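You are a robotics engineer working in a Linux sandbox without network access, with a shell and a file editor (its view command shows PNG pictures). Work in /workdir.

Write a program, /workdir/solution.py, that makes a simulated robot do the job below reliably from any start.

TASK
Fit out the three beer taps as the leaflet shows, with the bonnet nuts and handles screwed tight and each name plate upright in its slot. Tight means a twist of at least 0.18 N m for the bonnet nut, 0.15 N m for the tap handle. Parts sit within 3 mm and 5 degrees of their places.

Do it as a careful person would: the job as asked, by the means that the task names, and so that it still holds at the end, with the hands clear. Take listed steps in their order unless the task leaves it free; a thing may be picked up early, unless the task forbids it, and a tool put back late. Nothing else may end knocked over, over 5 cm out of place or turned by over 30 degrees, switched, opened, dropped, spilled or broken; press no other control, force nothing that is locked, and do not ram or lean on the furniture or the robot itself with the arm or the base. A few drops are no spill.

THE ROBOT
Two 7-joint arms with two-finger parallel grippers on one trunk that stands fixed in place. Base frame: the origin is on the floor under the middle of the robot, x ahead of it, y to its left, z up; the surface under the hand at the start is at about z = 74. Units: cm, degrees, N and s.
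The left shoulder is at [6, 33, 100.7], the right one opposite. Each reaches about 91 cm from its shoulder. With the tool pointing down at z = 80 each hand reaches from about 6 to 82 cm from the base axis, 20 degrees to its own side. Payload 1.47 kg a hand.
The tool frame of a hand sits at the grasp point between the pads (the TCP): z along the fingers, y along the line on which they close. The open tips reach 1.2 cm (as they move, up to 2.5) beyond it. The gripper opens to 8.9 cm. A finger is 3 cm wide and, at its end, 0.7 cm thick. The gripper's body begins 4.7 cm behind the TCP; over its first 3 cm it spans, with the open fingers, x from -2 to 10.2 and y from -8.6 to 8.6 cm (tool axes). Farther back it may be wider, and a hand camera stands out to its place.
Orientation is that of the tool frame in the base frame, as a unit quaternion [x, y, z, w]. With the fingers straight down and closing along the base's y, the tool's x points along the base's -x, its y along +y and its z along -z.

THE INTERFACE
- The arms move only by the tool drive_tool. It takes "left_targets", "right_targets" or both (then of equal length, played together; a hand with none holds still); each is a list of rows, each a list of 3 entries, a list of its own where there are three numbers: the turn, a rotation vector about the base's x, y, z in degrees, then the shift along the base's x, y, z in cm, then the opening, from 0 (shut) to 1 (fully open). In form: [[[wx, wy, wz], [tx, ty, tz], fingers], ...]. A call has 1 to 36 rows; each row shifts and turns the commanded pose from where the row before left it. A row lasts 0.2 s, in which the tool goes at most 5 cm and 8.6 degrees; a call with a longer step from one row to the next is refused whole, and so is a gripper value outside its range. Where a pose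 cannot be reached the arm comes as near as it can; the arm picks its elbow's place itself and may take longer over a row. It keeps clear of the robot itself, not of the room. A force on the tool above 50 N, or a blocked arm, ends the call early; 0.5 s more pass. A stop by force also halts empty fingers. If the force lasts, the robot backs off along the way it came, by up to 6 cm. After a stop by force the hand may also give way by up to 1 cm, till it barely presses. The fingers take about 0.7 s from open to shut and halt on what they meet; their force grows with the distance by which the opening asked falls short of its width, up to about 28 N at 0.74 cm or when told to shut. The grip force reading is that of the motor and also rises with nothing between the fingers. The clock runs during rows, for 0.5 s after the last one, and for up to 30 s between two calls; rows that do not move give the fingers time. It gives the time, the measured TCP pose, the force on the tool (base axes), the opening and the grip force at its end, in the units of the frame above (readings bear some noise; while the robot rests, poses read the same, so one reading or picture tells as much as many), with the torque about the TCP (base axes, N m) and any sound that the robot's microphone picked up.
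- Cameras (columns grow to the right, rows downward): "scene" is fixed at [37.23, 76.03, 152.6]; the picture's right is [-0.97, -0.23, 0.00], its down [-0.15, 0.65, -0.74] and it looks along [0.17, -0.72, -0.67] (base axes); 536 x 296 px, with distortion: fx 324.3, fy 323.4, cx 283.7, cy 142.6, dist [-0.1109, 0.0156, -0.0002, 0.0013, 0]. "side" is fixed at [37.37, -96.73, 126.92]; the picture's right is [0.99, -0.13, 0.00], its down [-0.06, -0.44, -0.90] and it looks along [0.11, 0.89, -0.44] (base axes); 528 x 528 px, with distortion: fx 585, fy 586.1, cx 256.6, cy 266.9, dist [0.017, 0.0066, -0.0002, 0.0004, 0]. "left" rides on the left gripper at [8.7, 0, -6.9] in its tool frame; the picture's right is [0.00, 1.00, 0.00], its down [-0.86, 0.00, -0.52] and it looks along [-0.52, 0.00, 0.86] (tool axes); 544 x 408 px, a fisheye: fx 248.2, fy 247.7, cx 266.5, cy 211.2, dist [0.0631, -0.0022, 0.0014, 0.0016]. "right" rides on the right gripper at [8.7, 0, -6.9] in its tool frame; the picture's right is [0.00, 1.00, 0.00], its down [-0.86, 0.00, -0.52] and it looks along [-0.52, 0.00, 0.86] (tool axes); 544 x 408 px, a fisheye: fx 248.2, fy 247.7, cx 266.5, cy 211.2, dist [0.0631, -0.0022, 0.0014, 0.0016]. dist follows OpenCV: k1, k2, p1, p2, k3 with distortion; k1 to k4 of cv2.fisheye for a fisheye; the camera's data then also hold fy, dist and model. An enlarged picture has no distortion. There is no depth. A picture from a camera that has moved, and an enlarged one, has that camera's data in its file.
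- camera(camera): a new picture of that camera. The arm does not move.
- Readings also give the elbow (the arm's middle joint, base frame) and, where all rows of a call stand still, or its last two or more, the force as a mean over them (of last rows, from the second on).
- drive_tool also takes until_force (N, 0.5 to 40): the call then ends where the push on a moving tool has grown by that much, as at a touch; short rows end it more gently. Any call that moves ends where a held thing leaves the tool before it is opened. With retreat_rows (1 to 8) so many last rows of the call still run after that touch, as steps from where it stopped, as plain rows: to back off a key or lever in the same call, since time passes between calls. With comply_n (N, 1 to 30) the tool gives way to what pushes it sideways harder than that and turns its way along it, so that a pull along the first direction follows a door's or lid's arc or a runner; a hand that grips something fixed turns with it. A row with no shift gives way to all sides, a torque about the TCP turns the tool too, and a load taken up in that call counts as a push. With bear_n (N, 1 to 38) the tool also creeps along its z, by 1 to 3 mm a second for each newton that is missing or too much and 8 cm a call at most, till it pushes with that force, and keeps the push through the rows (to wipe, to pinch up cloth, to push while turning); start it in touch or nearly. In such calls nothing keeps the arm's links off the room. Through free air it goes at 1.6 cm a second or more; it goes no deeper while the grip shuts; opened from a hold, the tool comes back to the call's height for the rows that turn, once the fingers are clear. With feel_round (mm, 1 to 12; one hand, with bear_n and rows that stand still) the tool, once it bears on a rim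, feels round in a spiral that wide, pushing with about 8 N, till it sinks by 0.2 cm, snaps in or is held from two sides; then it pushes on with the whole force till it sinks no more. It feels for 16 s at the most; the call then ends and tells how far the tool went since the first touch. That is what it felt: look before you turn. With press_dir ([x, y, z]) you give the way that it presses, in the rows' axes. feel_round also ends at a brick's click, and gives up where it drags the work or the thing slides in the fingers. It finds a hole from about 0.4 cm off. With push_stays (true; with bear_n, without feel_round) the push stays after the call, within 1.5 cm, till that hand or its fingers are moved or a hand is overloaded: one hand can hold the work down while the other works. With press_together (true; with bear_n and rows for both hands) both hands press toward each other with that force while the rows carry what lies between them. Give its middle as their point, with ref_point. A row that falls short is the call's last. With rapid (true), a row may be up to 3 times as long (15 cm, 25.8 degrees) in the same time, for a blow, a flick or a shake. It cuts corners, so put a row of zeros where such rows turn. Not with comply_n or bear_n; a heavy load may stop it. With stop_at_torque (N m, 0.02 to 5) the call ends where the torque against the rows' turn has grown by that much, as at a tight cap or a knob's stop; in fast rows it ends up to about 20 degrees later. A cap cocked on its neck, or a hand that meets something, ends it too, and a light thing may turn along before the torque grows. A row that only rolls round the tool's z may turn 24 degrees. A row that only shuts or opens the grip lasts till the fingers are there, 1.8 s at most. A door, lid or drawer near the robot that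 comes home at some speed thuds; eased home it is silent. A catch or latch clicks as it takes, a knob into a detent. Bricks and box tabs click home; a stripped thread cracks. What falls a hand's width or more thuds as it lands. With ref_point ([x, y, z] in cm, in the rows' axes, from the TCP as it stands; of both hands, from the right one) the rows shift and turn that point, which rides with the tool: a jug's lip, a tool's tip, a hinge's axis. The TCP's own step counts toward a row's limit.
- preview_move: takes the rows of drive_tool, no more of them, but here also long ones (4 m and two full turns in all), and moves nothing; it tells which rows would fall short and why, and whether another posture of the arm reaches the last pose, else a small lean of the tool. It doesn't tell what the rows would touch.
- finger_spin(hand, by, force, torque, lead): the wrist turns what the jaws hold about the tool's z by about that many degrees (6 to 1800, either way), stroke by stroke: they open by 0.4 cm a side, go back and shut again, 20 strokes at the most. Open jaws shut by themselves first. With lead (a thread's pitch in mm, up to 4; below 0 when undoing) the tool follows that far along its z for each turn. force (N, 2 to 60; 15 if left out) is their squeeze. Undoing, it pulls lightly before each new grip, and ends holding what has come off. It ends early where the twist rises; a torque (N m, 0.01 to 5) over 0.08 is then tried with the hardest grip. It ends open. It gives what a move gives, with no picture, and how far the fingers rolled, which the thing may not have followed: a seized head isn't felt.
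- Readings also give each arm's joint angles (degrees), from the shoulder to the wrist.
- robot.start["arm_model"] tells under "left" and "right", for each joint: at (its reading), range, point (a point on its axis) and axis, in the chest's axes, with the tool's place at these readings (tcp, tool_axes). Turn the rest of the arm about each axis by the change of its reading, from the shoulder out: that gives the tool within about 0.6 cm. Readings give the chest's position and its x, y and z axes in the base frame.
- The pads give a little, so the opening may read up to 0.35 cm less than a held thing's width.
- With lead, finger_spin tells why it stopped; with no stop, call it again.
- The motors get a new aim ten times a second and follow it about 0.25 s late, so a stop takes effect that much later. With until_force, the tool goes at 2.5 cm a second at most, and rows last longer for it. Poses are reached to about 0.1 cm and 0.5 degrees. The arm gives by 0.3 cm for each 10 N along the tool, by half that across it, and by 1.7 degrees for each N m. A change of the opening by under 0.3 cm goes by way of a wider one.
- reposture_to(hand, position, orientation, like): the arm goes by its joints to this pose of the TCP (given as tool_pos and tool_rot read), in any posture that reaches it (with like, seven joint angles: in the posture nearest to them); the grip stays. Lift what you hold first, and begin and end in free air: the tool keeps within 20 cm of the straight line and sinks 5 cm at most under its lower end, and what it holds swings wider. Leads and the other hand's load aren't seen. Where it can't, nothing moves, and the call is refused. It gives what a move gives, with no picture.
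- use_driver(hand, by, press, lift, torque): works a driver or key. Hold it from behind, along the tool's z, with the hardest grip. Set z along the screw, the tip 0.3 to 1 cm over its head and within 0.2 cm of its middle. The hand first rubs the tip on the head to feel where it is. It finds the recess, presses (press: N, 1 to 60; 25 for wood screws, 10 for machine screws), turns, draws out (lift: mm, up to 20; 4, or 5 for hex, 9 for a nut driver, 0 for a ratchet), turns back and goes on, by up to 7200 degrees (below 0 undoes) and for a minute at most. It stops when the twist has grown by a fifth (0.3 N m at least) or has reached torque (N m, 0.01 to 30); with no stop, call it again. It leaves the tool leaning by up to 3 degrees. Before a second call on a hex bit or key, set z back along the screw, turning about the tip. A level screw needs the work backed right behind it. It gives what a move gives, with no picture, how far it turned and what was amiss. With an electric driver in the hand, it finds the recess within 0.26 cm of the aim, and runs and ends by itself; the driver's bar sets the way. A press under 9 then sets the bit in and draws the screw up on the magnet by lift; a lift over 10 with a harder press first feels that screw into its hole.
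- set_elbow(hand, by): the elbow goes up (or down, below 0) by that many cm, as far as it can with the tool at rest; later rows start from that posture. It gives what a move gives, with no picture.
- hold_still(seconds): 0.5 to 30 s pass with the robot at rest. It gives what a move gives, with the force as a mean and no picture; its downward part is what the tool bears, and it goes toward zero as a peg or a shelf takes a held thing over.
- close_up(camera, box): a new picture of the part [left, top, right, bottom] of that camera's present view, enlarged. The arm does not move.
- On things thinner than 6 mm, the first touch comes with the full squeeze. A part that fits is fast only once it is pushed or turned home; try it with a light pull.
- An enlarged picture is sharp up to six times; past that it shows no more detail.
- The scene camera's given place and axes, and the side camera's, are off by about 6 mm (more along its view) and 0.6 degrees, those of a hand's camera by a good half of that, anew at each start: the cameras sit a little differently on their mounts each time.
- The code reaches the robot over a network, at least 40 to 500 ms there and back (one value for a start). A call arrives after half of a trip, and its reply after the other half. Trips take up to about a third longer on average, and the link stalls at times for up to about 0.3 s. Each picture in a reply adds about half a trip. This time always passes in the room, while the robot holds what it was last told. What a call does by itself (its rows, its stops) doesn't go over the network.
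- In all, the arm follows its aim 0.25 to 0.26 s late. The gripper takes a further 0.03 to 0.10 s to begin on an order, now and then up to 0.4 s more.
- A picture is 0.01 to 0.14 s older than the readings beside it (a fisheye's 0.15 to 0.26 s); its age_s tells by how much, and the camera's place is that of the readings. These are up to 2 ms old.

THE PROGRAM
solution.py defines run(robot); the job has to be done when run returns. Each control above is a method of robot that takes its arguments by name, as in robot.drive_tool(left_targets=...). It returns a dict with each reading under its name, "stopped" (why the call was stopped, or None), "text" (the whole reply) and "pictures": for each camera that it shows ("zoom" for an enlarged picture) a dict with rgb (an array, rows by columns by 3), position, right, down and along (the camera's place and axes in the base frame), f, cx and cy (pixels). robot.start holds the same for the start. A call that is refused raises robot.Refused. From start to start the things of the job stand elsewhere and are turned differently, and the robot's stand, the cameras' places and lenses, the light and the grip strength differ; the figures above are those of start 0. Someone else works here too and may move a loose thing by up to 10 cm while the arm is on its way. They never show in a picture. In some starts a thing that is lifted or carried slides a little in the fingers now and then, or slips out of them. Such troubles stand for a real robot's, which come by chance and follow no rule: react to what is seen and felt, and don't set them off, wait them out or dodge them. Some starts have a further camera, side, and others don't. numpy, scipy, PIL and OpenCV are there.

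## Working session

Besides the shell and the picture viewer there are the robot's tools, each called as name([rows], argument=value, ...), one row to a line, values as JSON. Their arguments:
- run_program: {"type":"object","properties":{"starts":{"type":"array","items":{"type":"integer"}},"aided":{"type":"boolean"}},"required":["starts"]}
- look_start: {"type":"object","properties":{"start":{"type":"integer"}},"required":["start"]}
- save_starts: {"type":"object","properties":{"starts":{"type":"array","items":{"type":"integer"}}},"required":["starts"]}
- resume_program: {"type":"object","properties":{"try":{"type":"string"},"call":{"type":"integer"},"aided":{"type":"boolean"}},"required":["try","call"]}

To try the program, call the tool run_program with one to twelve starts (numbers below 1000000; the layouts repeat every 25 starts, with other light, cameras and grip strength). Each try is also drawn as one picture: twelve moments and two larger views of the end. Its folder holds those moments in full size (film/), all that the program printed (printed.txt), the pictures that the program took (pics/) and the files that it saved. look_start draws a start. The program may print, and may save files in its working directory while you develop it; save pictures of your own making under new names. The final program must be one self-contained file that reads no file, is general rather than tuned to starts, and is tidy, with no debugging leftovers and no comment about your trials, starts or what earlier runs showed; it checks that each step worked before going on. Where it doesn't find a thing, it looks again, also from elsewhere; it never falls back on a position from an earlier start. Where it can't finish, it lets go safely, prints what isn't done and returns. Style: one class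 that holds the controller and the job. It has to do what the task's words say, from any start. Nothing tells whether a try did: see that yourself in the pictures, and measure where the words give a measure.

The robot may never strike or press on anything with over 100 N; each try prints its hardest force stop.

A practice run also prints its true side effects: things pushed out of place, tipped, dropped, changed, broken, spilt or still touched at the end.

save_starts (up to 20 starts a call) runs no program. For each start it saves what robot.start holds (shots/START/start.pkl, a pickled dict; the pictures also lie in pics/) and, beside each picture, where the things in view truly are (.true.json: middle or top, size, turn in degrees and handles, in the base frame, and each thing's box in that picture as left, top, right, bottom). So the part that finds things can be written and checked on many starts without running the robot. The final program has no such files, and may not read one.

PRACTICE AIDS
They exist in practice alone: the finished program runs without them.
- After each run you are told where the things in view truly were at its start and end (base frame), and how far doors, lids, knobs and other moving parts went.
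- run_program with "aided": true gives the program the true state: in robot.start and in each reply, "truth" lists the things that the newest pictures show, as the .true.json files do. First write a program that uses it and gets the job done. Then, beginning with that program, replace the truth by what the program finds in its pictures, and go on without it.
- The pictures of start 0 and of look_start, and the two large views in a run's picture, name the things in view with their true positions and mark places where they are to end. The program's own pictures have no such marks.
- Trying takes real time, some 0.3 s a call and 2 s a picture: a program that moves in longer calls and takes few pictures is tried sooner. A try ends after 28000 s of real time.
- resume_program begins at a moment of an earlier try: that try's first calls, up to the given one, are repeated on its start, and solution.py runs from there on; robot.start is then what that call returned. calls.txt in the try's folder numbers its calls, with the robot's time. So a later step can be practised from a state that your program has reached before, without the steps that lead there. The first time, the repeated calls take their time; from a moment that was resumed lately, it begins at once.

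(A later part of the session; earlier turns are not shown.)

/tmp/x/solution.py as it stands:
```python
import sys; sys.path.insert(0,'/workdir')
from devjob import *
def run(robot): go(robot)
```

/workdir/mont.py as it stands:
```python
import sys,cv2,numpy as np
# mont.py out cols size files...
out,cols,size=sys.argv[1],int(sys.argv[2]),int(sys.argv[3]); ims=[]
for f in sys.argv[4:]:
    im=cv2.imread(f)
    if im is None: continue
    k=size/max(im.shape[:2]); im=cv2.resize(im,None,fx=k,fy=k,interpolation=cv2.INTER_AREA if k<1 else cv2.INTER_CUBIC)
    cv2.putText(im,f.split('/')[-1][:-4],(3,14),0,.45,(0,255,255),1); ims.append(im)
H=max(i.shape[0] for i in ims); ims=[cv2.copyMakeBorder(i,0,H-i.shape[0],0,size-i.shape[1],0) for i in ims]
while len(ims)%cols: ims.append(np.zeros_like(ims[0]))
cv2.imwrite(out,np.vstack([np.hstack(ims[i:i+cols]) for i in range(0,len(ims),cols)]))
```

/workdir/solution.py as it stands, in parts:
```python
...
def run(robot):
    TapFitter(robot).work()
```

View /workdir/m193w.png

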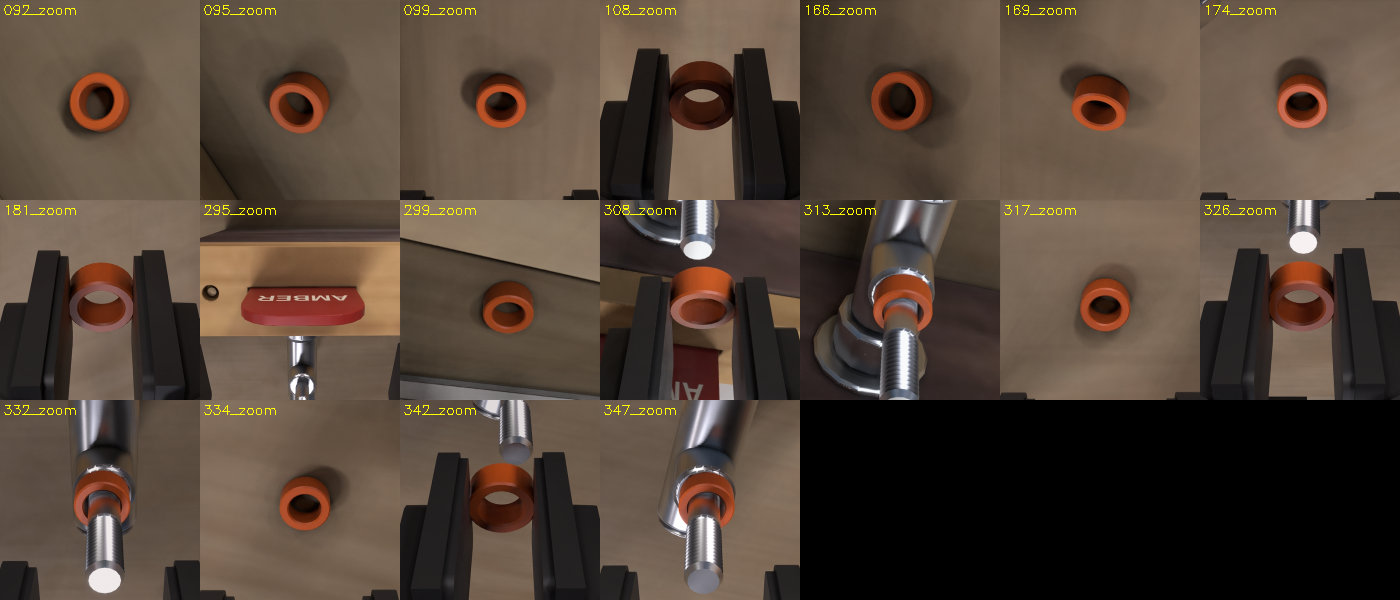

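View /workdir/m193c.png

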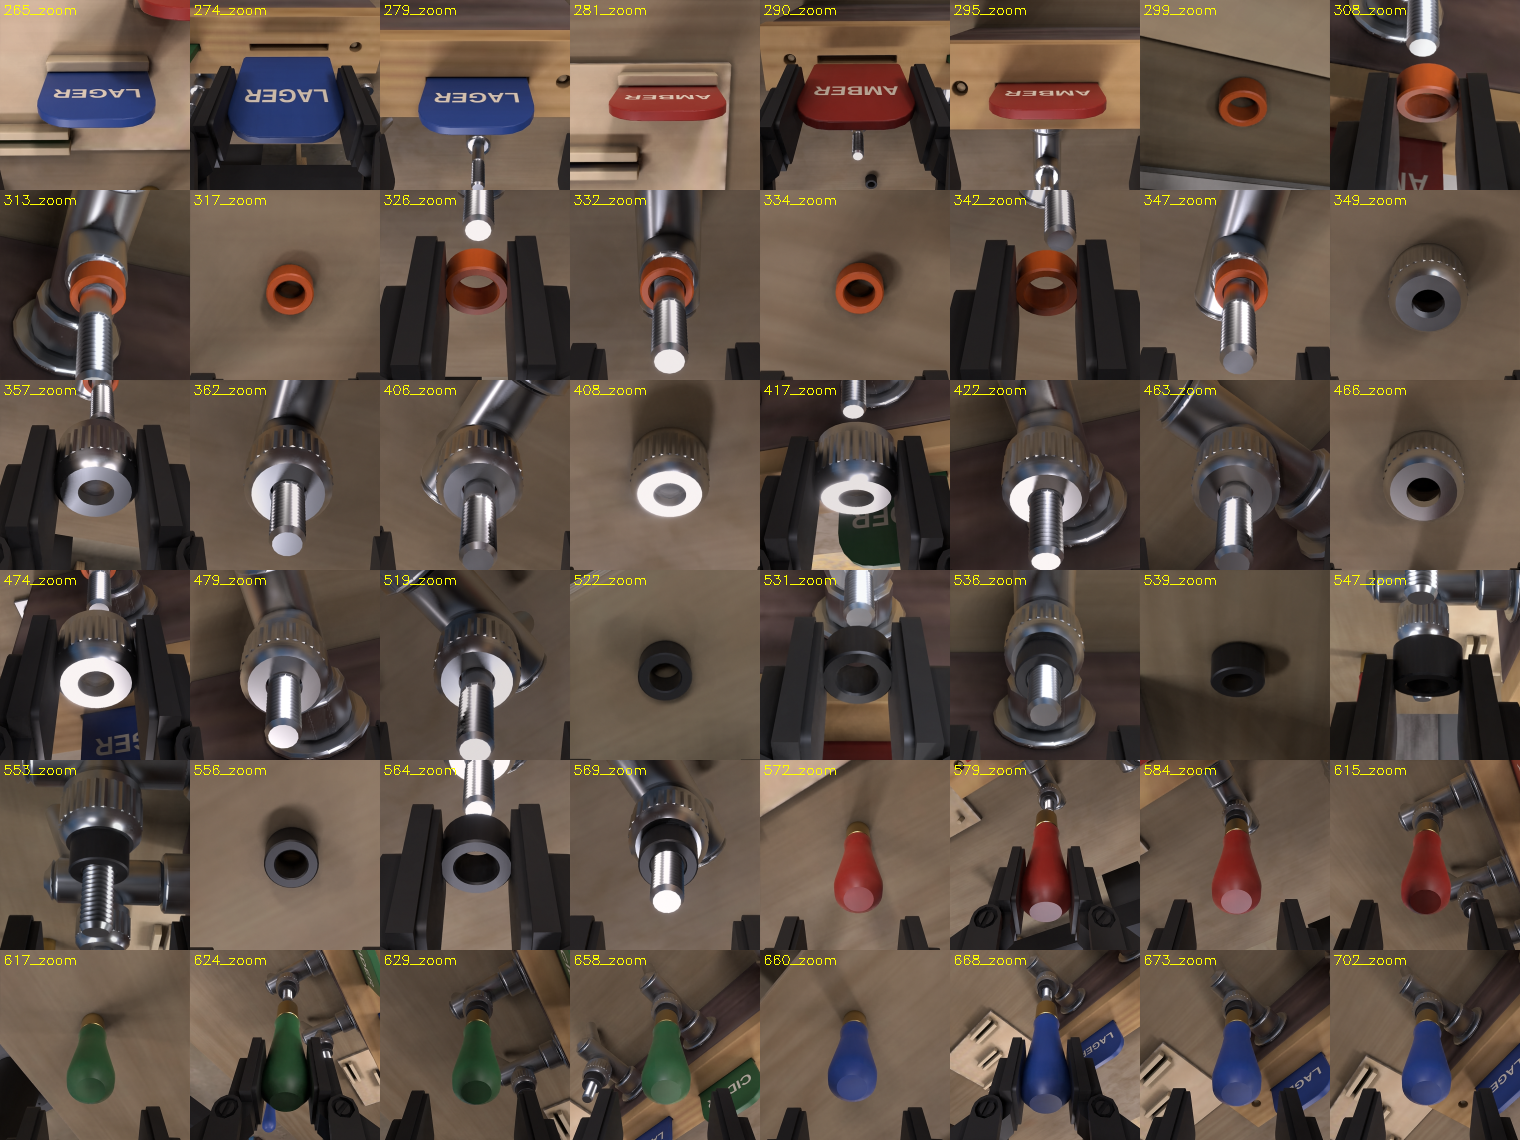

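View /workdir/m196w.png

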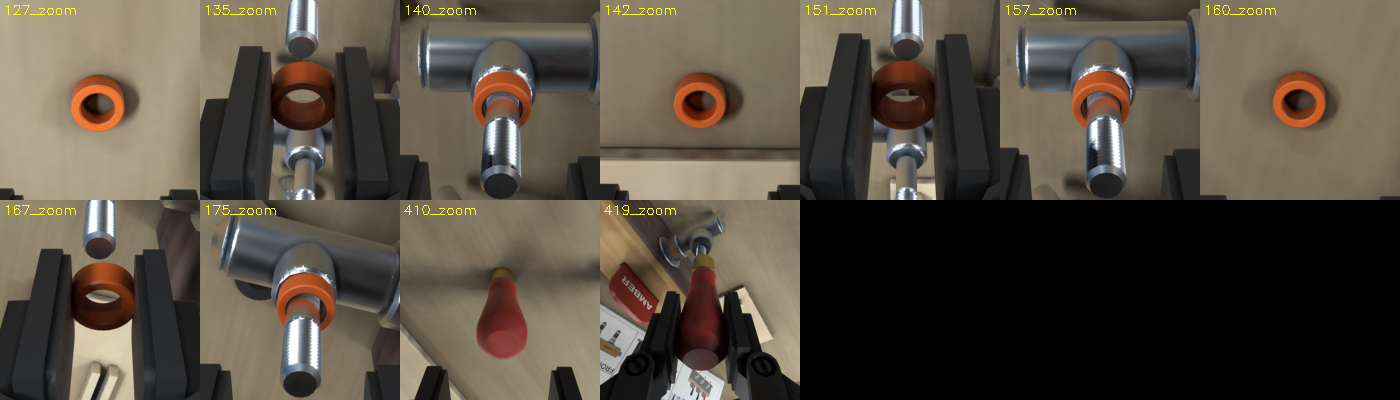

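```bash
cd /workdir && cmp solution.py final_v12.py && cmp solution.py runs/041_start187/solution.py && echo same; grep -n "tight" solution.py | head -20; grep -n "def screw" -A62 solution.py | cut -c1-140; python3 - <<'E'
import glob,subprocess
for s in range(187,199):
    fs=sorted(glob.glob('runs/041_start%d/pics/*_zoom.png'%s),key=lambda f:int(f.split('/')[-1].split('_')[0]))
    others=[f.split('/')[-1][:-4] for f in sorted(glob.glob('runs/041_start%d/pics/*.png'%s)) if 'zoom' not in f and int(f.split('/')[-1].split('_')[0])>70]
    print(s,len(fs),len(others))
    subprocess.run(['python3','mont.py','z%d.png'%s,'12','130']+fs)
E
```

```text
same
69:Thread = namedtuple("Thread", "grip pitch turns tight")
1918:        """Turn a nut or handle down its thread from the pose of entry, stroke by stroke, and tighten it."""
1930:        tight = False
1932:            if not tight:
1933:                reply = self.call("finger_spin", hand=hand, by=360, force=force, torque=thread.tight + margin,
1936:                tight = "torque asked" in (reply["stopped"] or "")
1938:        part.pose = self.shifted(entry, -Z * thread.pitch * thread.turns * (1.0 if tight else 0.5))
1940:        if not tight:
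1941:            raise RuntimeError("the %s does not get tight" % part.kind)
2038:        """Put a part on its seat and, if it has a thread, screw it tight."""
1917:    def screw(self, part, entry):
1918-        """Turn a nut or handle down its thread from the pose of entry, stroke by stroke, and tighten it."""
1919-        kind, thread = KINDS[part.kind], THREADS[part.kind]
1920-        top, stop = entry[:3, 3] + Z * thread.grip, 360 * thread.turns - 100
1921-        hand = self.come_over(top, kind.width + SLACK)
1922-        seated = False
1923-        for _ in range(12):
1924-            self.take_hold(hand, part, top - Z * thread.pitch * min(part.turned / 360, thread.turns))
1925-            if seated or part.turned > stop - 80:
1926-                break
1927-            self.follow(hand, [self.shifted(self.tool(hand), -0.15 * Z)], kind.width - 0.4)
1928-            went, seated = self.roll(hand, min(self.wrist_room(hand)[1], stop - part.turned), stop_at_torque=0.12)
1929-            part.turned += went
1930-        tight = False
1931-        for force, margin in TIGHTENING:
1932-            if not tight:
1933-                reply = self.call("finger_spin", hand=hand, by=360, force=force, torque=thread.tight + margin,
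1934-                                  lead=10 * thread.pitch)
1935-                self.opening[hand] = max(reply[hand + "_opening"], kind.width + SLACK)
1936-                tight = "torque asked" in (reply["stopped"] or "")
1937-        self.back_away(hand)
1938-        part.pose = self.shifted(entry, -Z * thread.pitch * thread.turns * (1.0 if tight else 0.5))
1939-        self.confirm(part, hand)
1940-        if not tight:
1941-            raise RuntimeError("the %s does not get tight" % part.kind)
1942-
1943-    def come_over(self, place, opening):
1944-        """Bring a hand that reaches a place from straight above to just over it, and return that hand."""
1945-        poses = [self.pose(place + Z * 4, self.downward(yaw)) for yaw in range(0, 360, 20)]
1946-        for spare, hand in itertools.product((2, 0), sorted(HANDS, key=self.is_parked)):
1947-            if self.posture(hand, self.shifted(poses[9], X * spare)) is not None:
1948-                self.make_way(hand)
1949-                self.opening[hand] = opening
1950-                poses.sort(key=lambda pose: -np.sum(pose[:3, :3] * self.tool(hand)[:3, :3]))
1951-                self.travel_to_any(hand, (pose for pose in poses if self.posture(hand, pose, margin=15) is not None), down=4)
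1952-                return hand
1953-        raise RuntimeError("no hand reaches a tap from above")
1954-
1955-    def sits(self, hand, part):
1956-        """Whether an enlarged picture shows a part where it is taken to be; a plate may lean a little in its slot."""
1957-        view, edges = self.portrait(hand, part), self.edges_of(part.kind, 1.7 if part.kind == "plate" else -1)
1958-        fits = [self.fit([view], edges, lambda values: self.nudged(part.pose, values[:3], values[3:] + Y * lean),
1959-                         [0.1, 0.1, 0.3, 1, 1, 0.3], (0.3, 0.2, 0.12, 0.08))
1960-                for lean in (0, 3, -3) if not lean or part.kind == "plate"]
1961-        pose, share = max(fits, key=lambda result: result[1])
1962-        return (share > KINDS[part.kind].seated and np.linalg.norm(pose[:3, 3] - part.pose[:3, 3]) < 0.45
1963-                and self.has_colours(view, pose, self.colour_samples(part)[:1])
1964-                and (part.kind != "washer" or self.is_round_lever(view, pose)))
1965-
1966-    def is_round_lever(self, view, pose):
1967-        """Whether a view shows a washer's rim going on beside the lever, as it does where the lever goes through it."""
1968-        away = -self.unit(self.carry(np.linalg.inv(pose), view.eye) * [1, 1, 0])
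1969-        rim = [[self.turn(Z * side * angle) @ away * 0.72 for angle in range(50, 80, 5)] for side in (1, -1)]
1970-        pixels = self.project(view, self.carry(pose, rim + Z * self.height("washer")))
1971-        return self.likeness(self.sample(view.colours, pixels), "rosy").mean() > 0.3
1972-
1973-    def confirm(self, part, hand=None):
1974-        """Check that a part is on its seat: with the hand that is there, and in doubt from a better place."""
1975-        part.fitted = hand is not None and self.sits(hand, part)
1976-        if not part.fitted:
1977-            hand = self.face(part)
1978-            part.fitted = hand is None or self.sits(hand, part)
1979-        if not part.fitted:
187 66 0
188 64 0
189 96 14
190 65 0
191 72 4
192 84 4
193 89 0
194 71 0
195 66 4
196 62 0
197 72 4
198 76 0
```

View /workdir/z189.png

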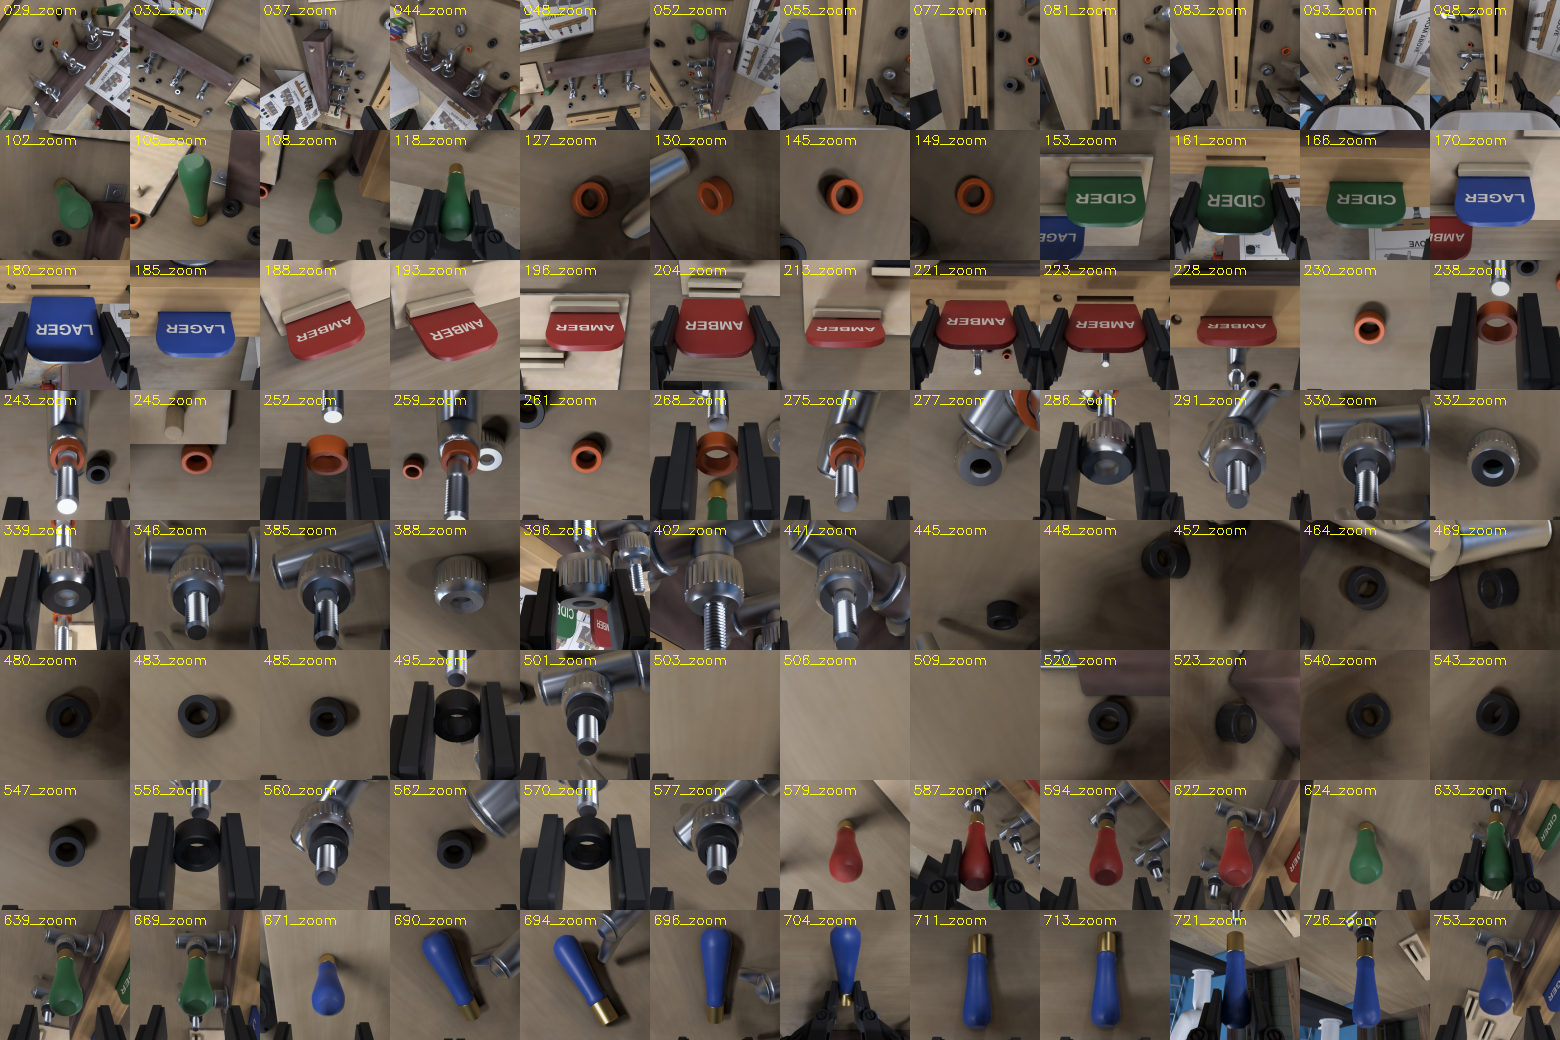

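View /workdir/z191.png

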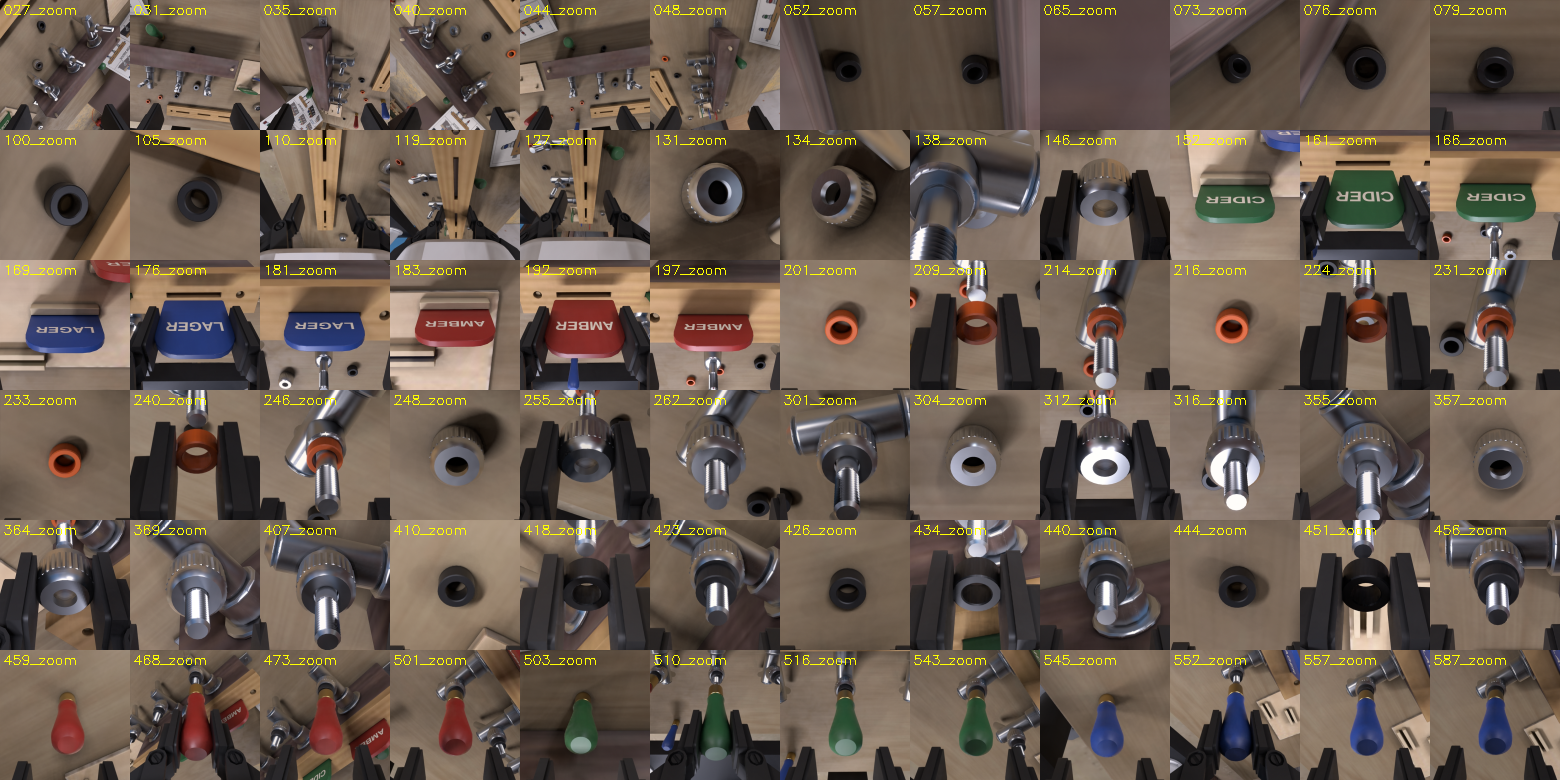

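View /workdir/z192.png

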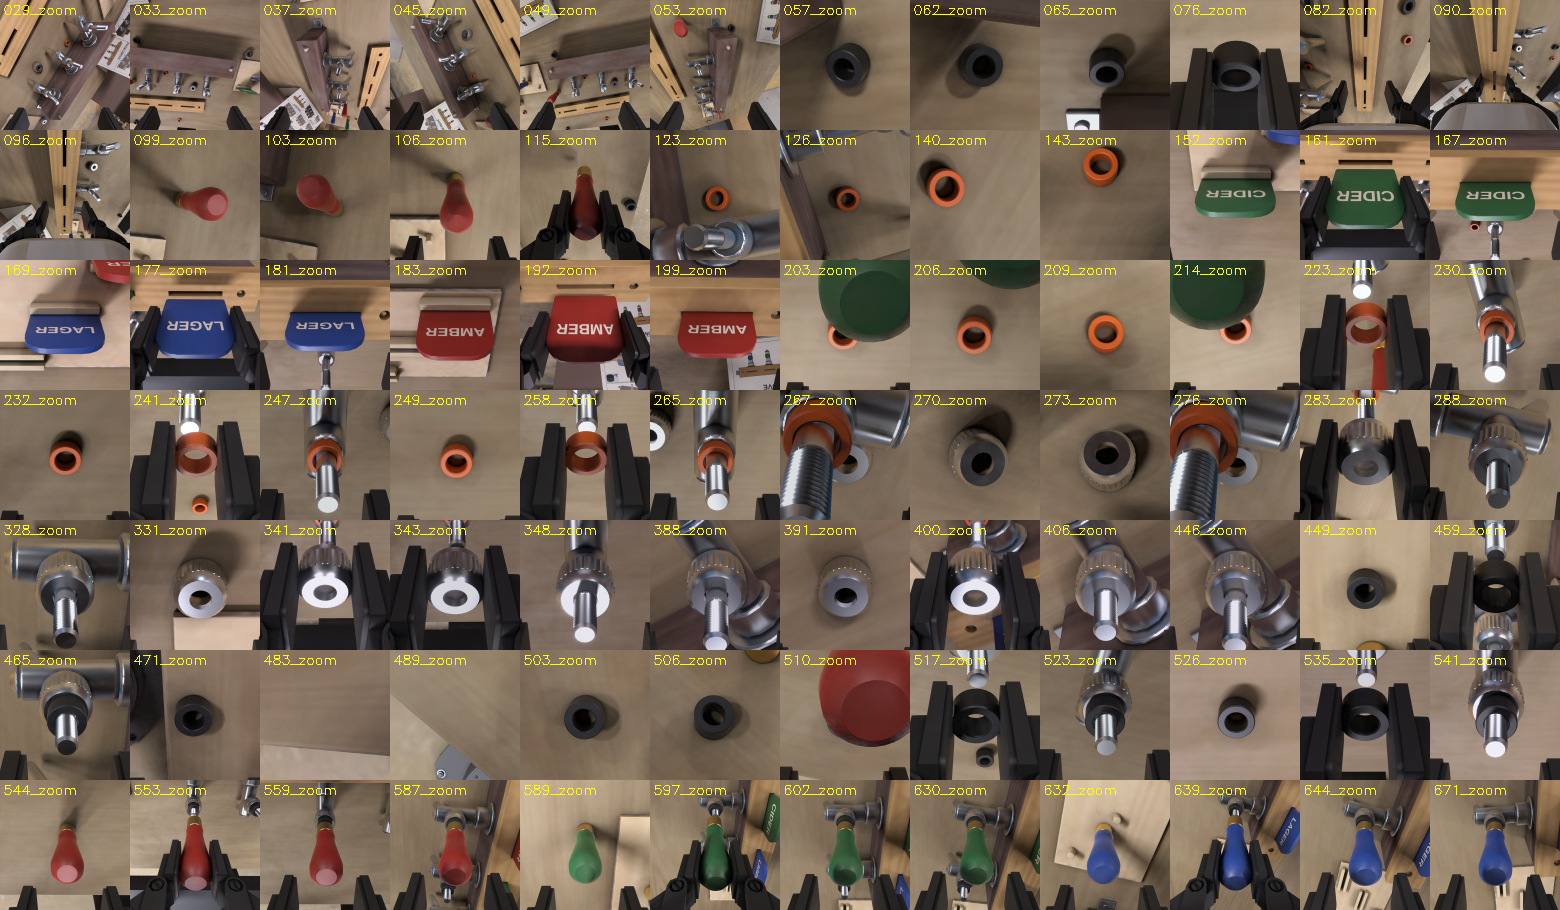

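View /workdir/z195.png

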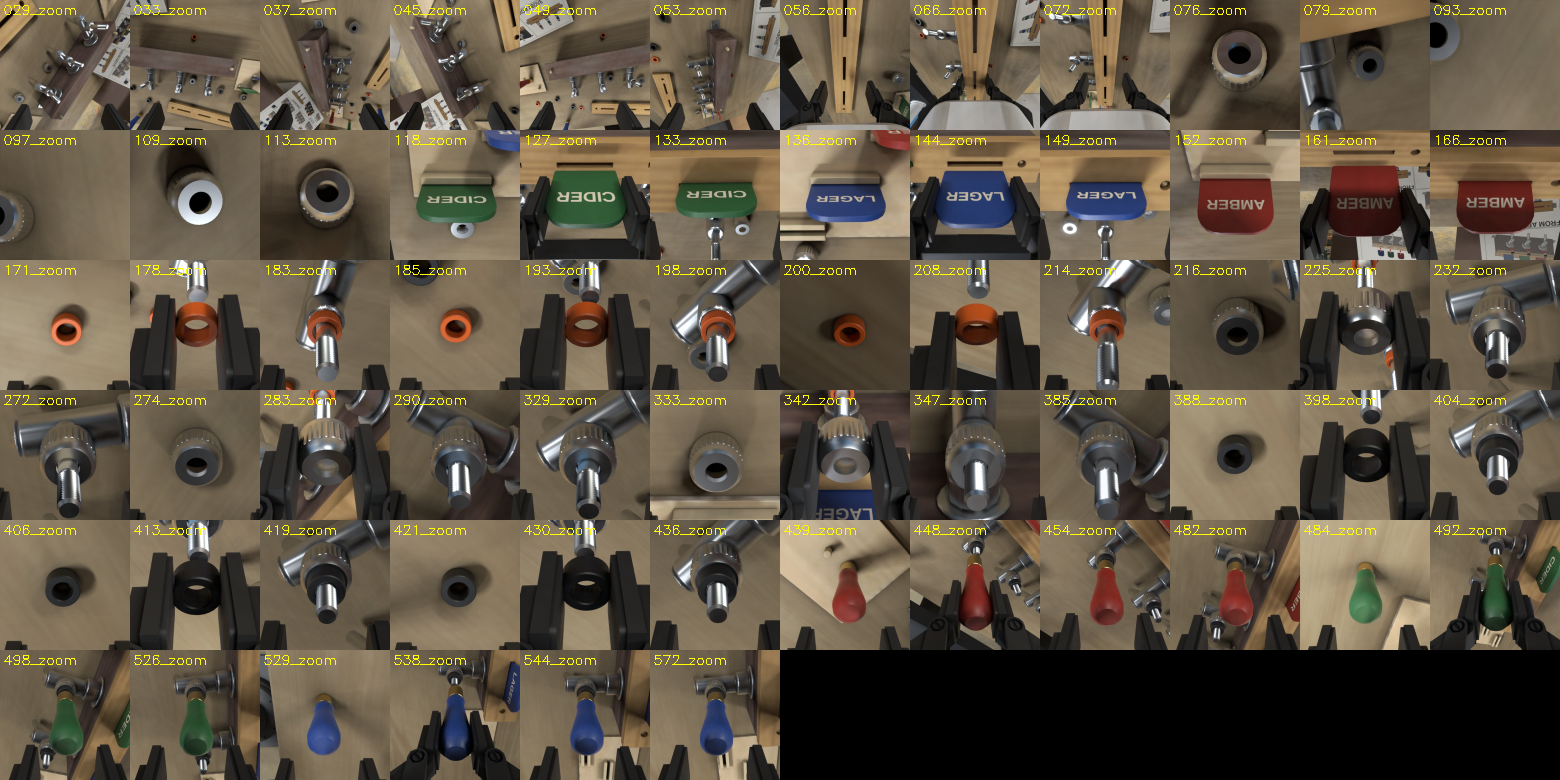

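View /workdir/z197.png

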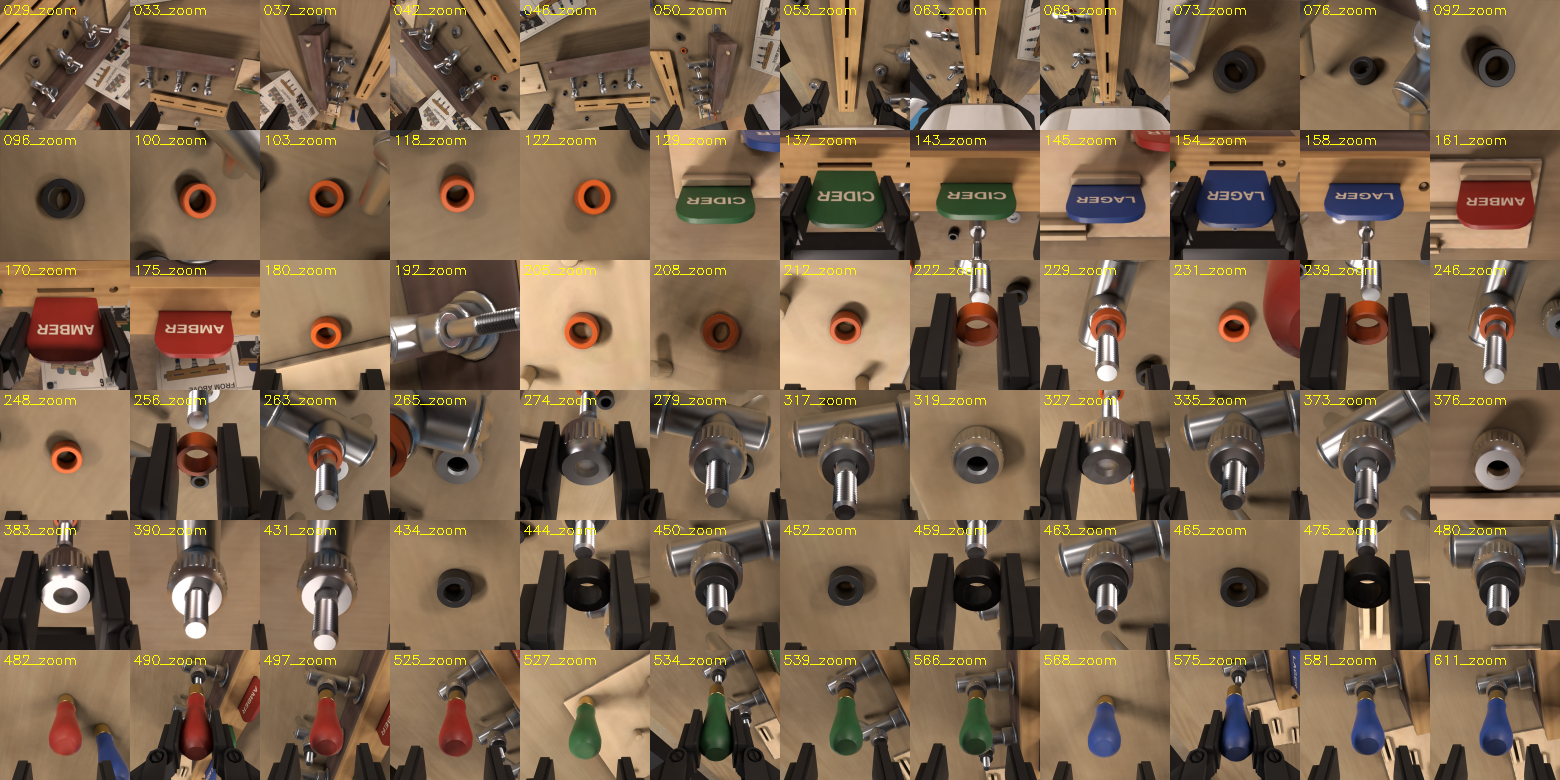

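```bash
cd /workdir && grep -n "^TIGHTENING\|^THREADS" -A2 solution.py; for s in $(seq 187 198); do echo -n "$s camera calls: "; grep " camera" runs/041_start$s/calls.txt | cut -d' ' -f1 | tr '\n' ' '; echo -n " spins: "; grep -c finger_spin runs/041_start$s/calls.txt; done; sed -n 1,3p runs/041_start189/calls.txt; cut -d' ' -f4- runs/041_start189/calls.txt | sort | uniq -c | sort -rn | head -12
```

```text
70:THREADS = {"nut": Thread(2.9, 0.108, 6.1, 0.18), "handle": Thread(8.5, 0.155, 4.1, 0.15)}
71-# The squeeze and the twist over and above that, for one try after the other: a weak grip slips before the higher ones.
72:TIGHTENING = [(15, 0.1), (60, 0.08), (60, 0.05), (60, 0.04), (60, 0.04), (60, 0.03)]
73-
74-# A way to get at a part: the hand, the tool's pose at the part, and the tool's shift or the part's poses that follow.
187 camera calls: 4 6 8 10 13 15 17 19  spins: 6
188 camera calls: 4 6 8 10 13 15 17 19  spins: 6
189 camera calls: 4 6 8 10 13 15 17 19 51 53 55 57 406 408 410 412 460 462 464 466 625 627 629 631  spins: 6
190 camera calls: 4 6 8 10 13 15 17 19  spins: 6
191 camera calls: 3 5 7 9 12 14 16 18 71 73 75 77  spins: 6
192 camera calls: 4 6 8 10 13 15 17 19 442 444 447 450  spins: 6
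193 camera calls: 4 6 8 10 13 15 17 19  spins: 9
194 camera calls: 4 6 8 10 13 15 17 19  spins: 7
195 camera calls: 4 6 8 10 13 15 17 19 78 80 82 84  spins: 6
196 camera calls: 4 6 8 10 13 15 17 19  spins: 6
197 camera calls: 4 6 8 10 13 15 17 19 163 165 167 169  spins: 7
198 camera calls: 4 6 8 10 13 15 17 19  spins: 6
1 8.0 s drive_tool
2 10.3 s drive_tool
3 14.7 s drive_tool
    535 drive_tool
     96 close_up
     30 hold_still
     24 camera
      6 finger_spin
      5 reposture_to
```

```bash
cd /workdir && sed -n 38,66p runs/041_start189/calls.txt | cut -d' ' -f1,2,4 | tr '\n' ';'; echo; ls runs/041_start189/pics | grep png | awk -F_ '$1>50 && $1<85' | tr '\n' ' '; python3 mont.py m.png 4 390 $(ls runs/041_start189/pics/*.png | awk -F/ '{split($NF,a,"_"); if (a[1]+0>=48 && a[1]+0<=83) print}'); python3 - <<'E'
import glob,subprocess
def z(s): return sorted(glob.glob('runs/041_start%d/pics/*_zoom.png'%s),key=lambda f:int(f.split('/')[-1].split('_')[0]))[6:]
subprocess.run(['python3','mont.py','za.png','16','100']+z(193)[:36]+z(194)+z(198))
subprocess.run(['python3','mont.py','zb.png','16','100']+z(187)+z(188)+z(190)+z(196))
E
```

```text
38 92.7 hold_still;39 93.0 close_up;40 113.0 drive_tool;41 113.3 close_up;42 115.3 drive_tool;43 117.9 drive_tool;44 118.9 drive_tool;45 119.9 drive_tool;46 121.6 drive_tool;47 124.0 drive_tool;48 126.1 drive_tool;49 127.7 drive_tool;50 129.5 drive_tool;51 129.8 camera;52 131.9 drive_tool;53 132.3 camera;54 134.2 drive_tool;55 134.5 camera;56 136.6 drive_tool;57 136.9 camera;58 139.3 drive_tool;59 140.5 hold_still;60 140.8 close_up;61 143.2 drive_tool;62 144.5 hold_still;63 144.8 close_up;64 147.2 drive_tool;65 147.5 close_up;66 149.6 drive_tool;
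052_zoom.png 055_zoom.png 067_left.png 069_left.png 071_left.png 074_left.png 077_zoom.png 081_zoom.png 083_zoom.png 
```

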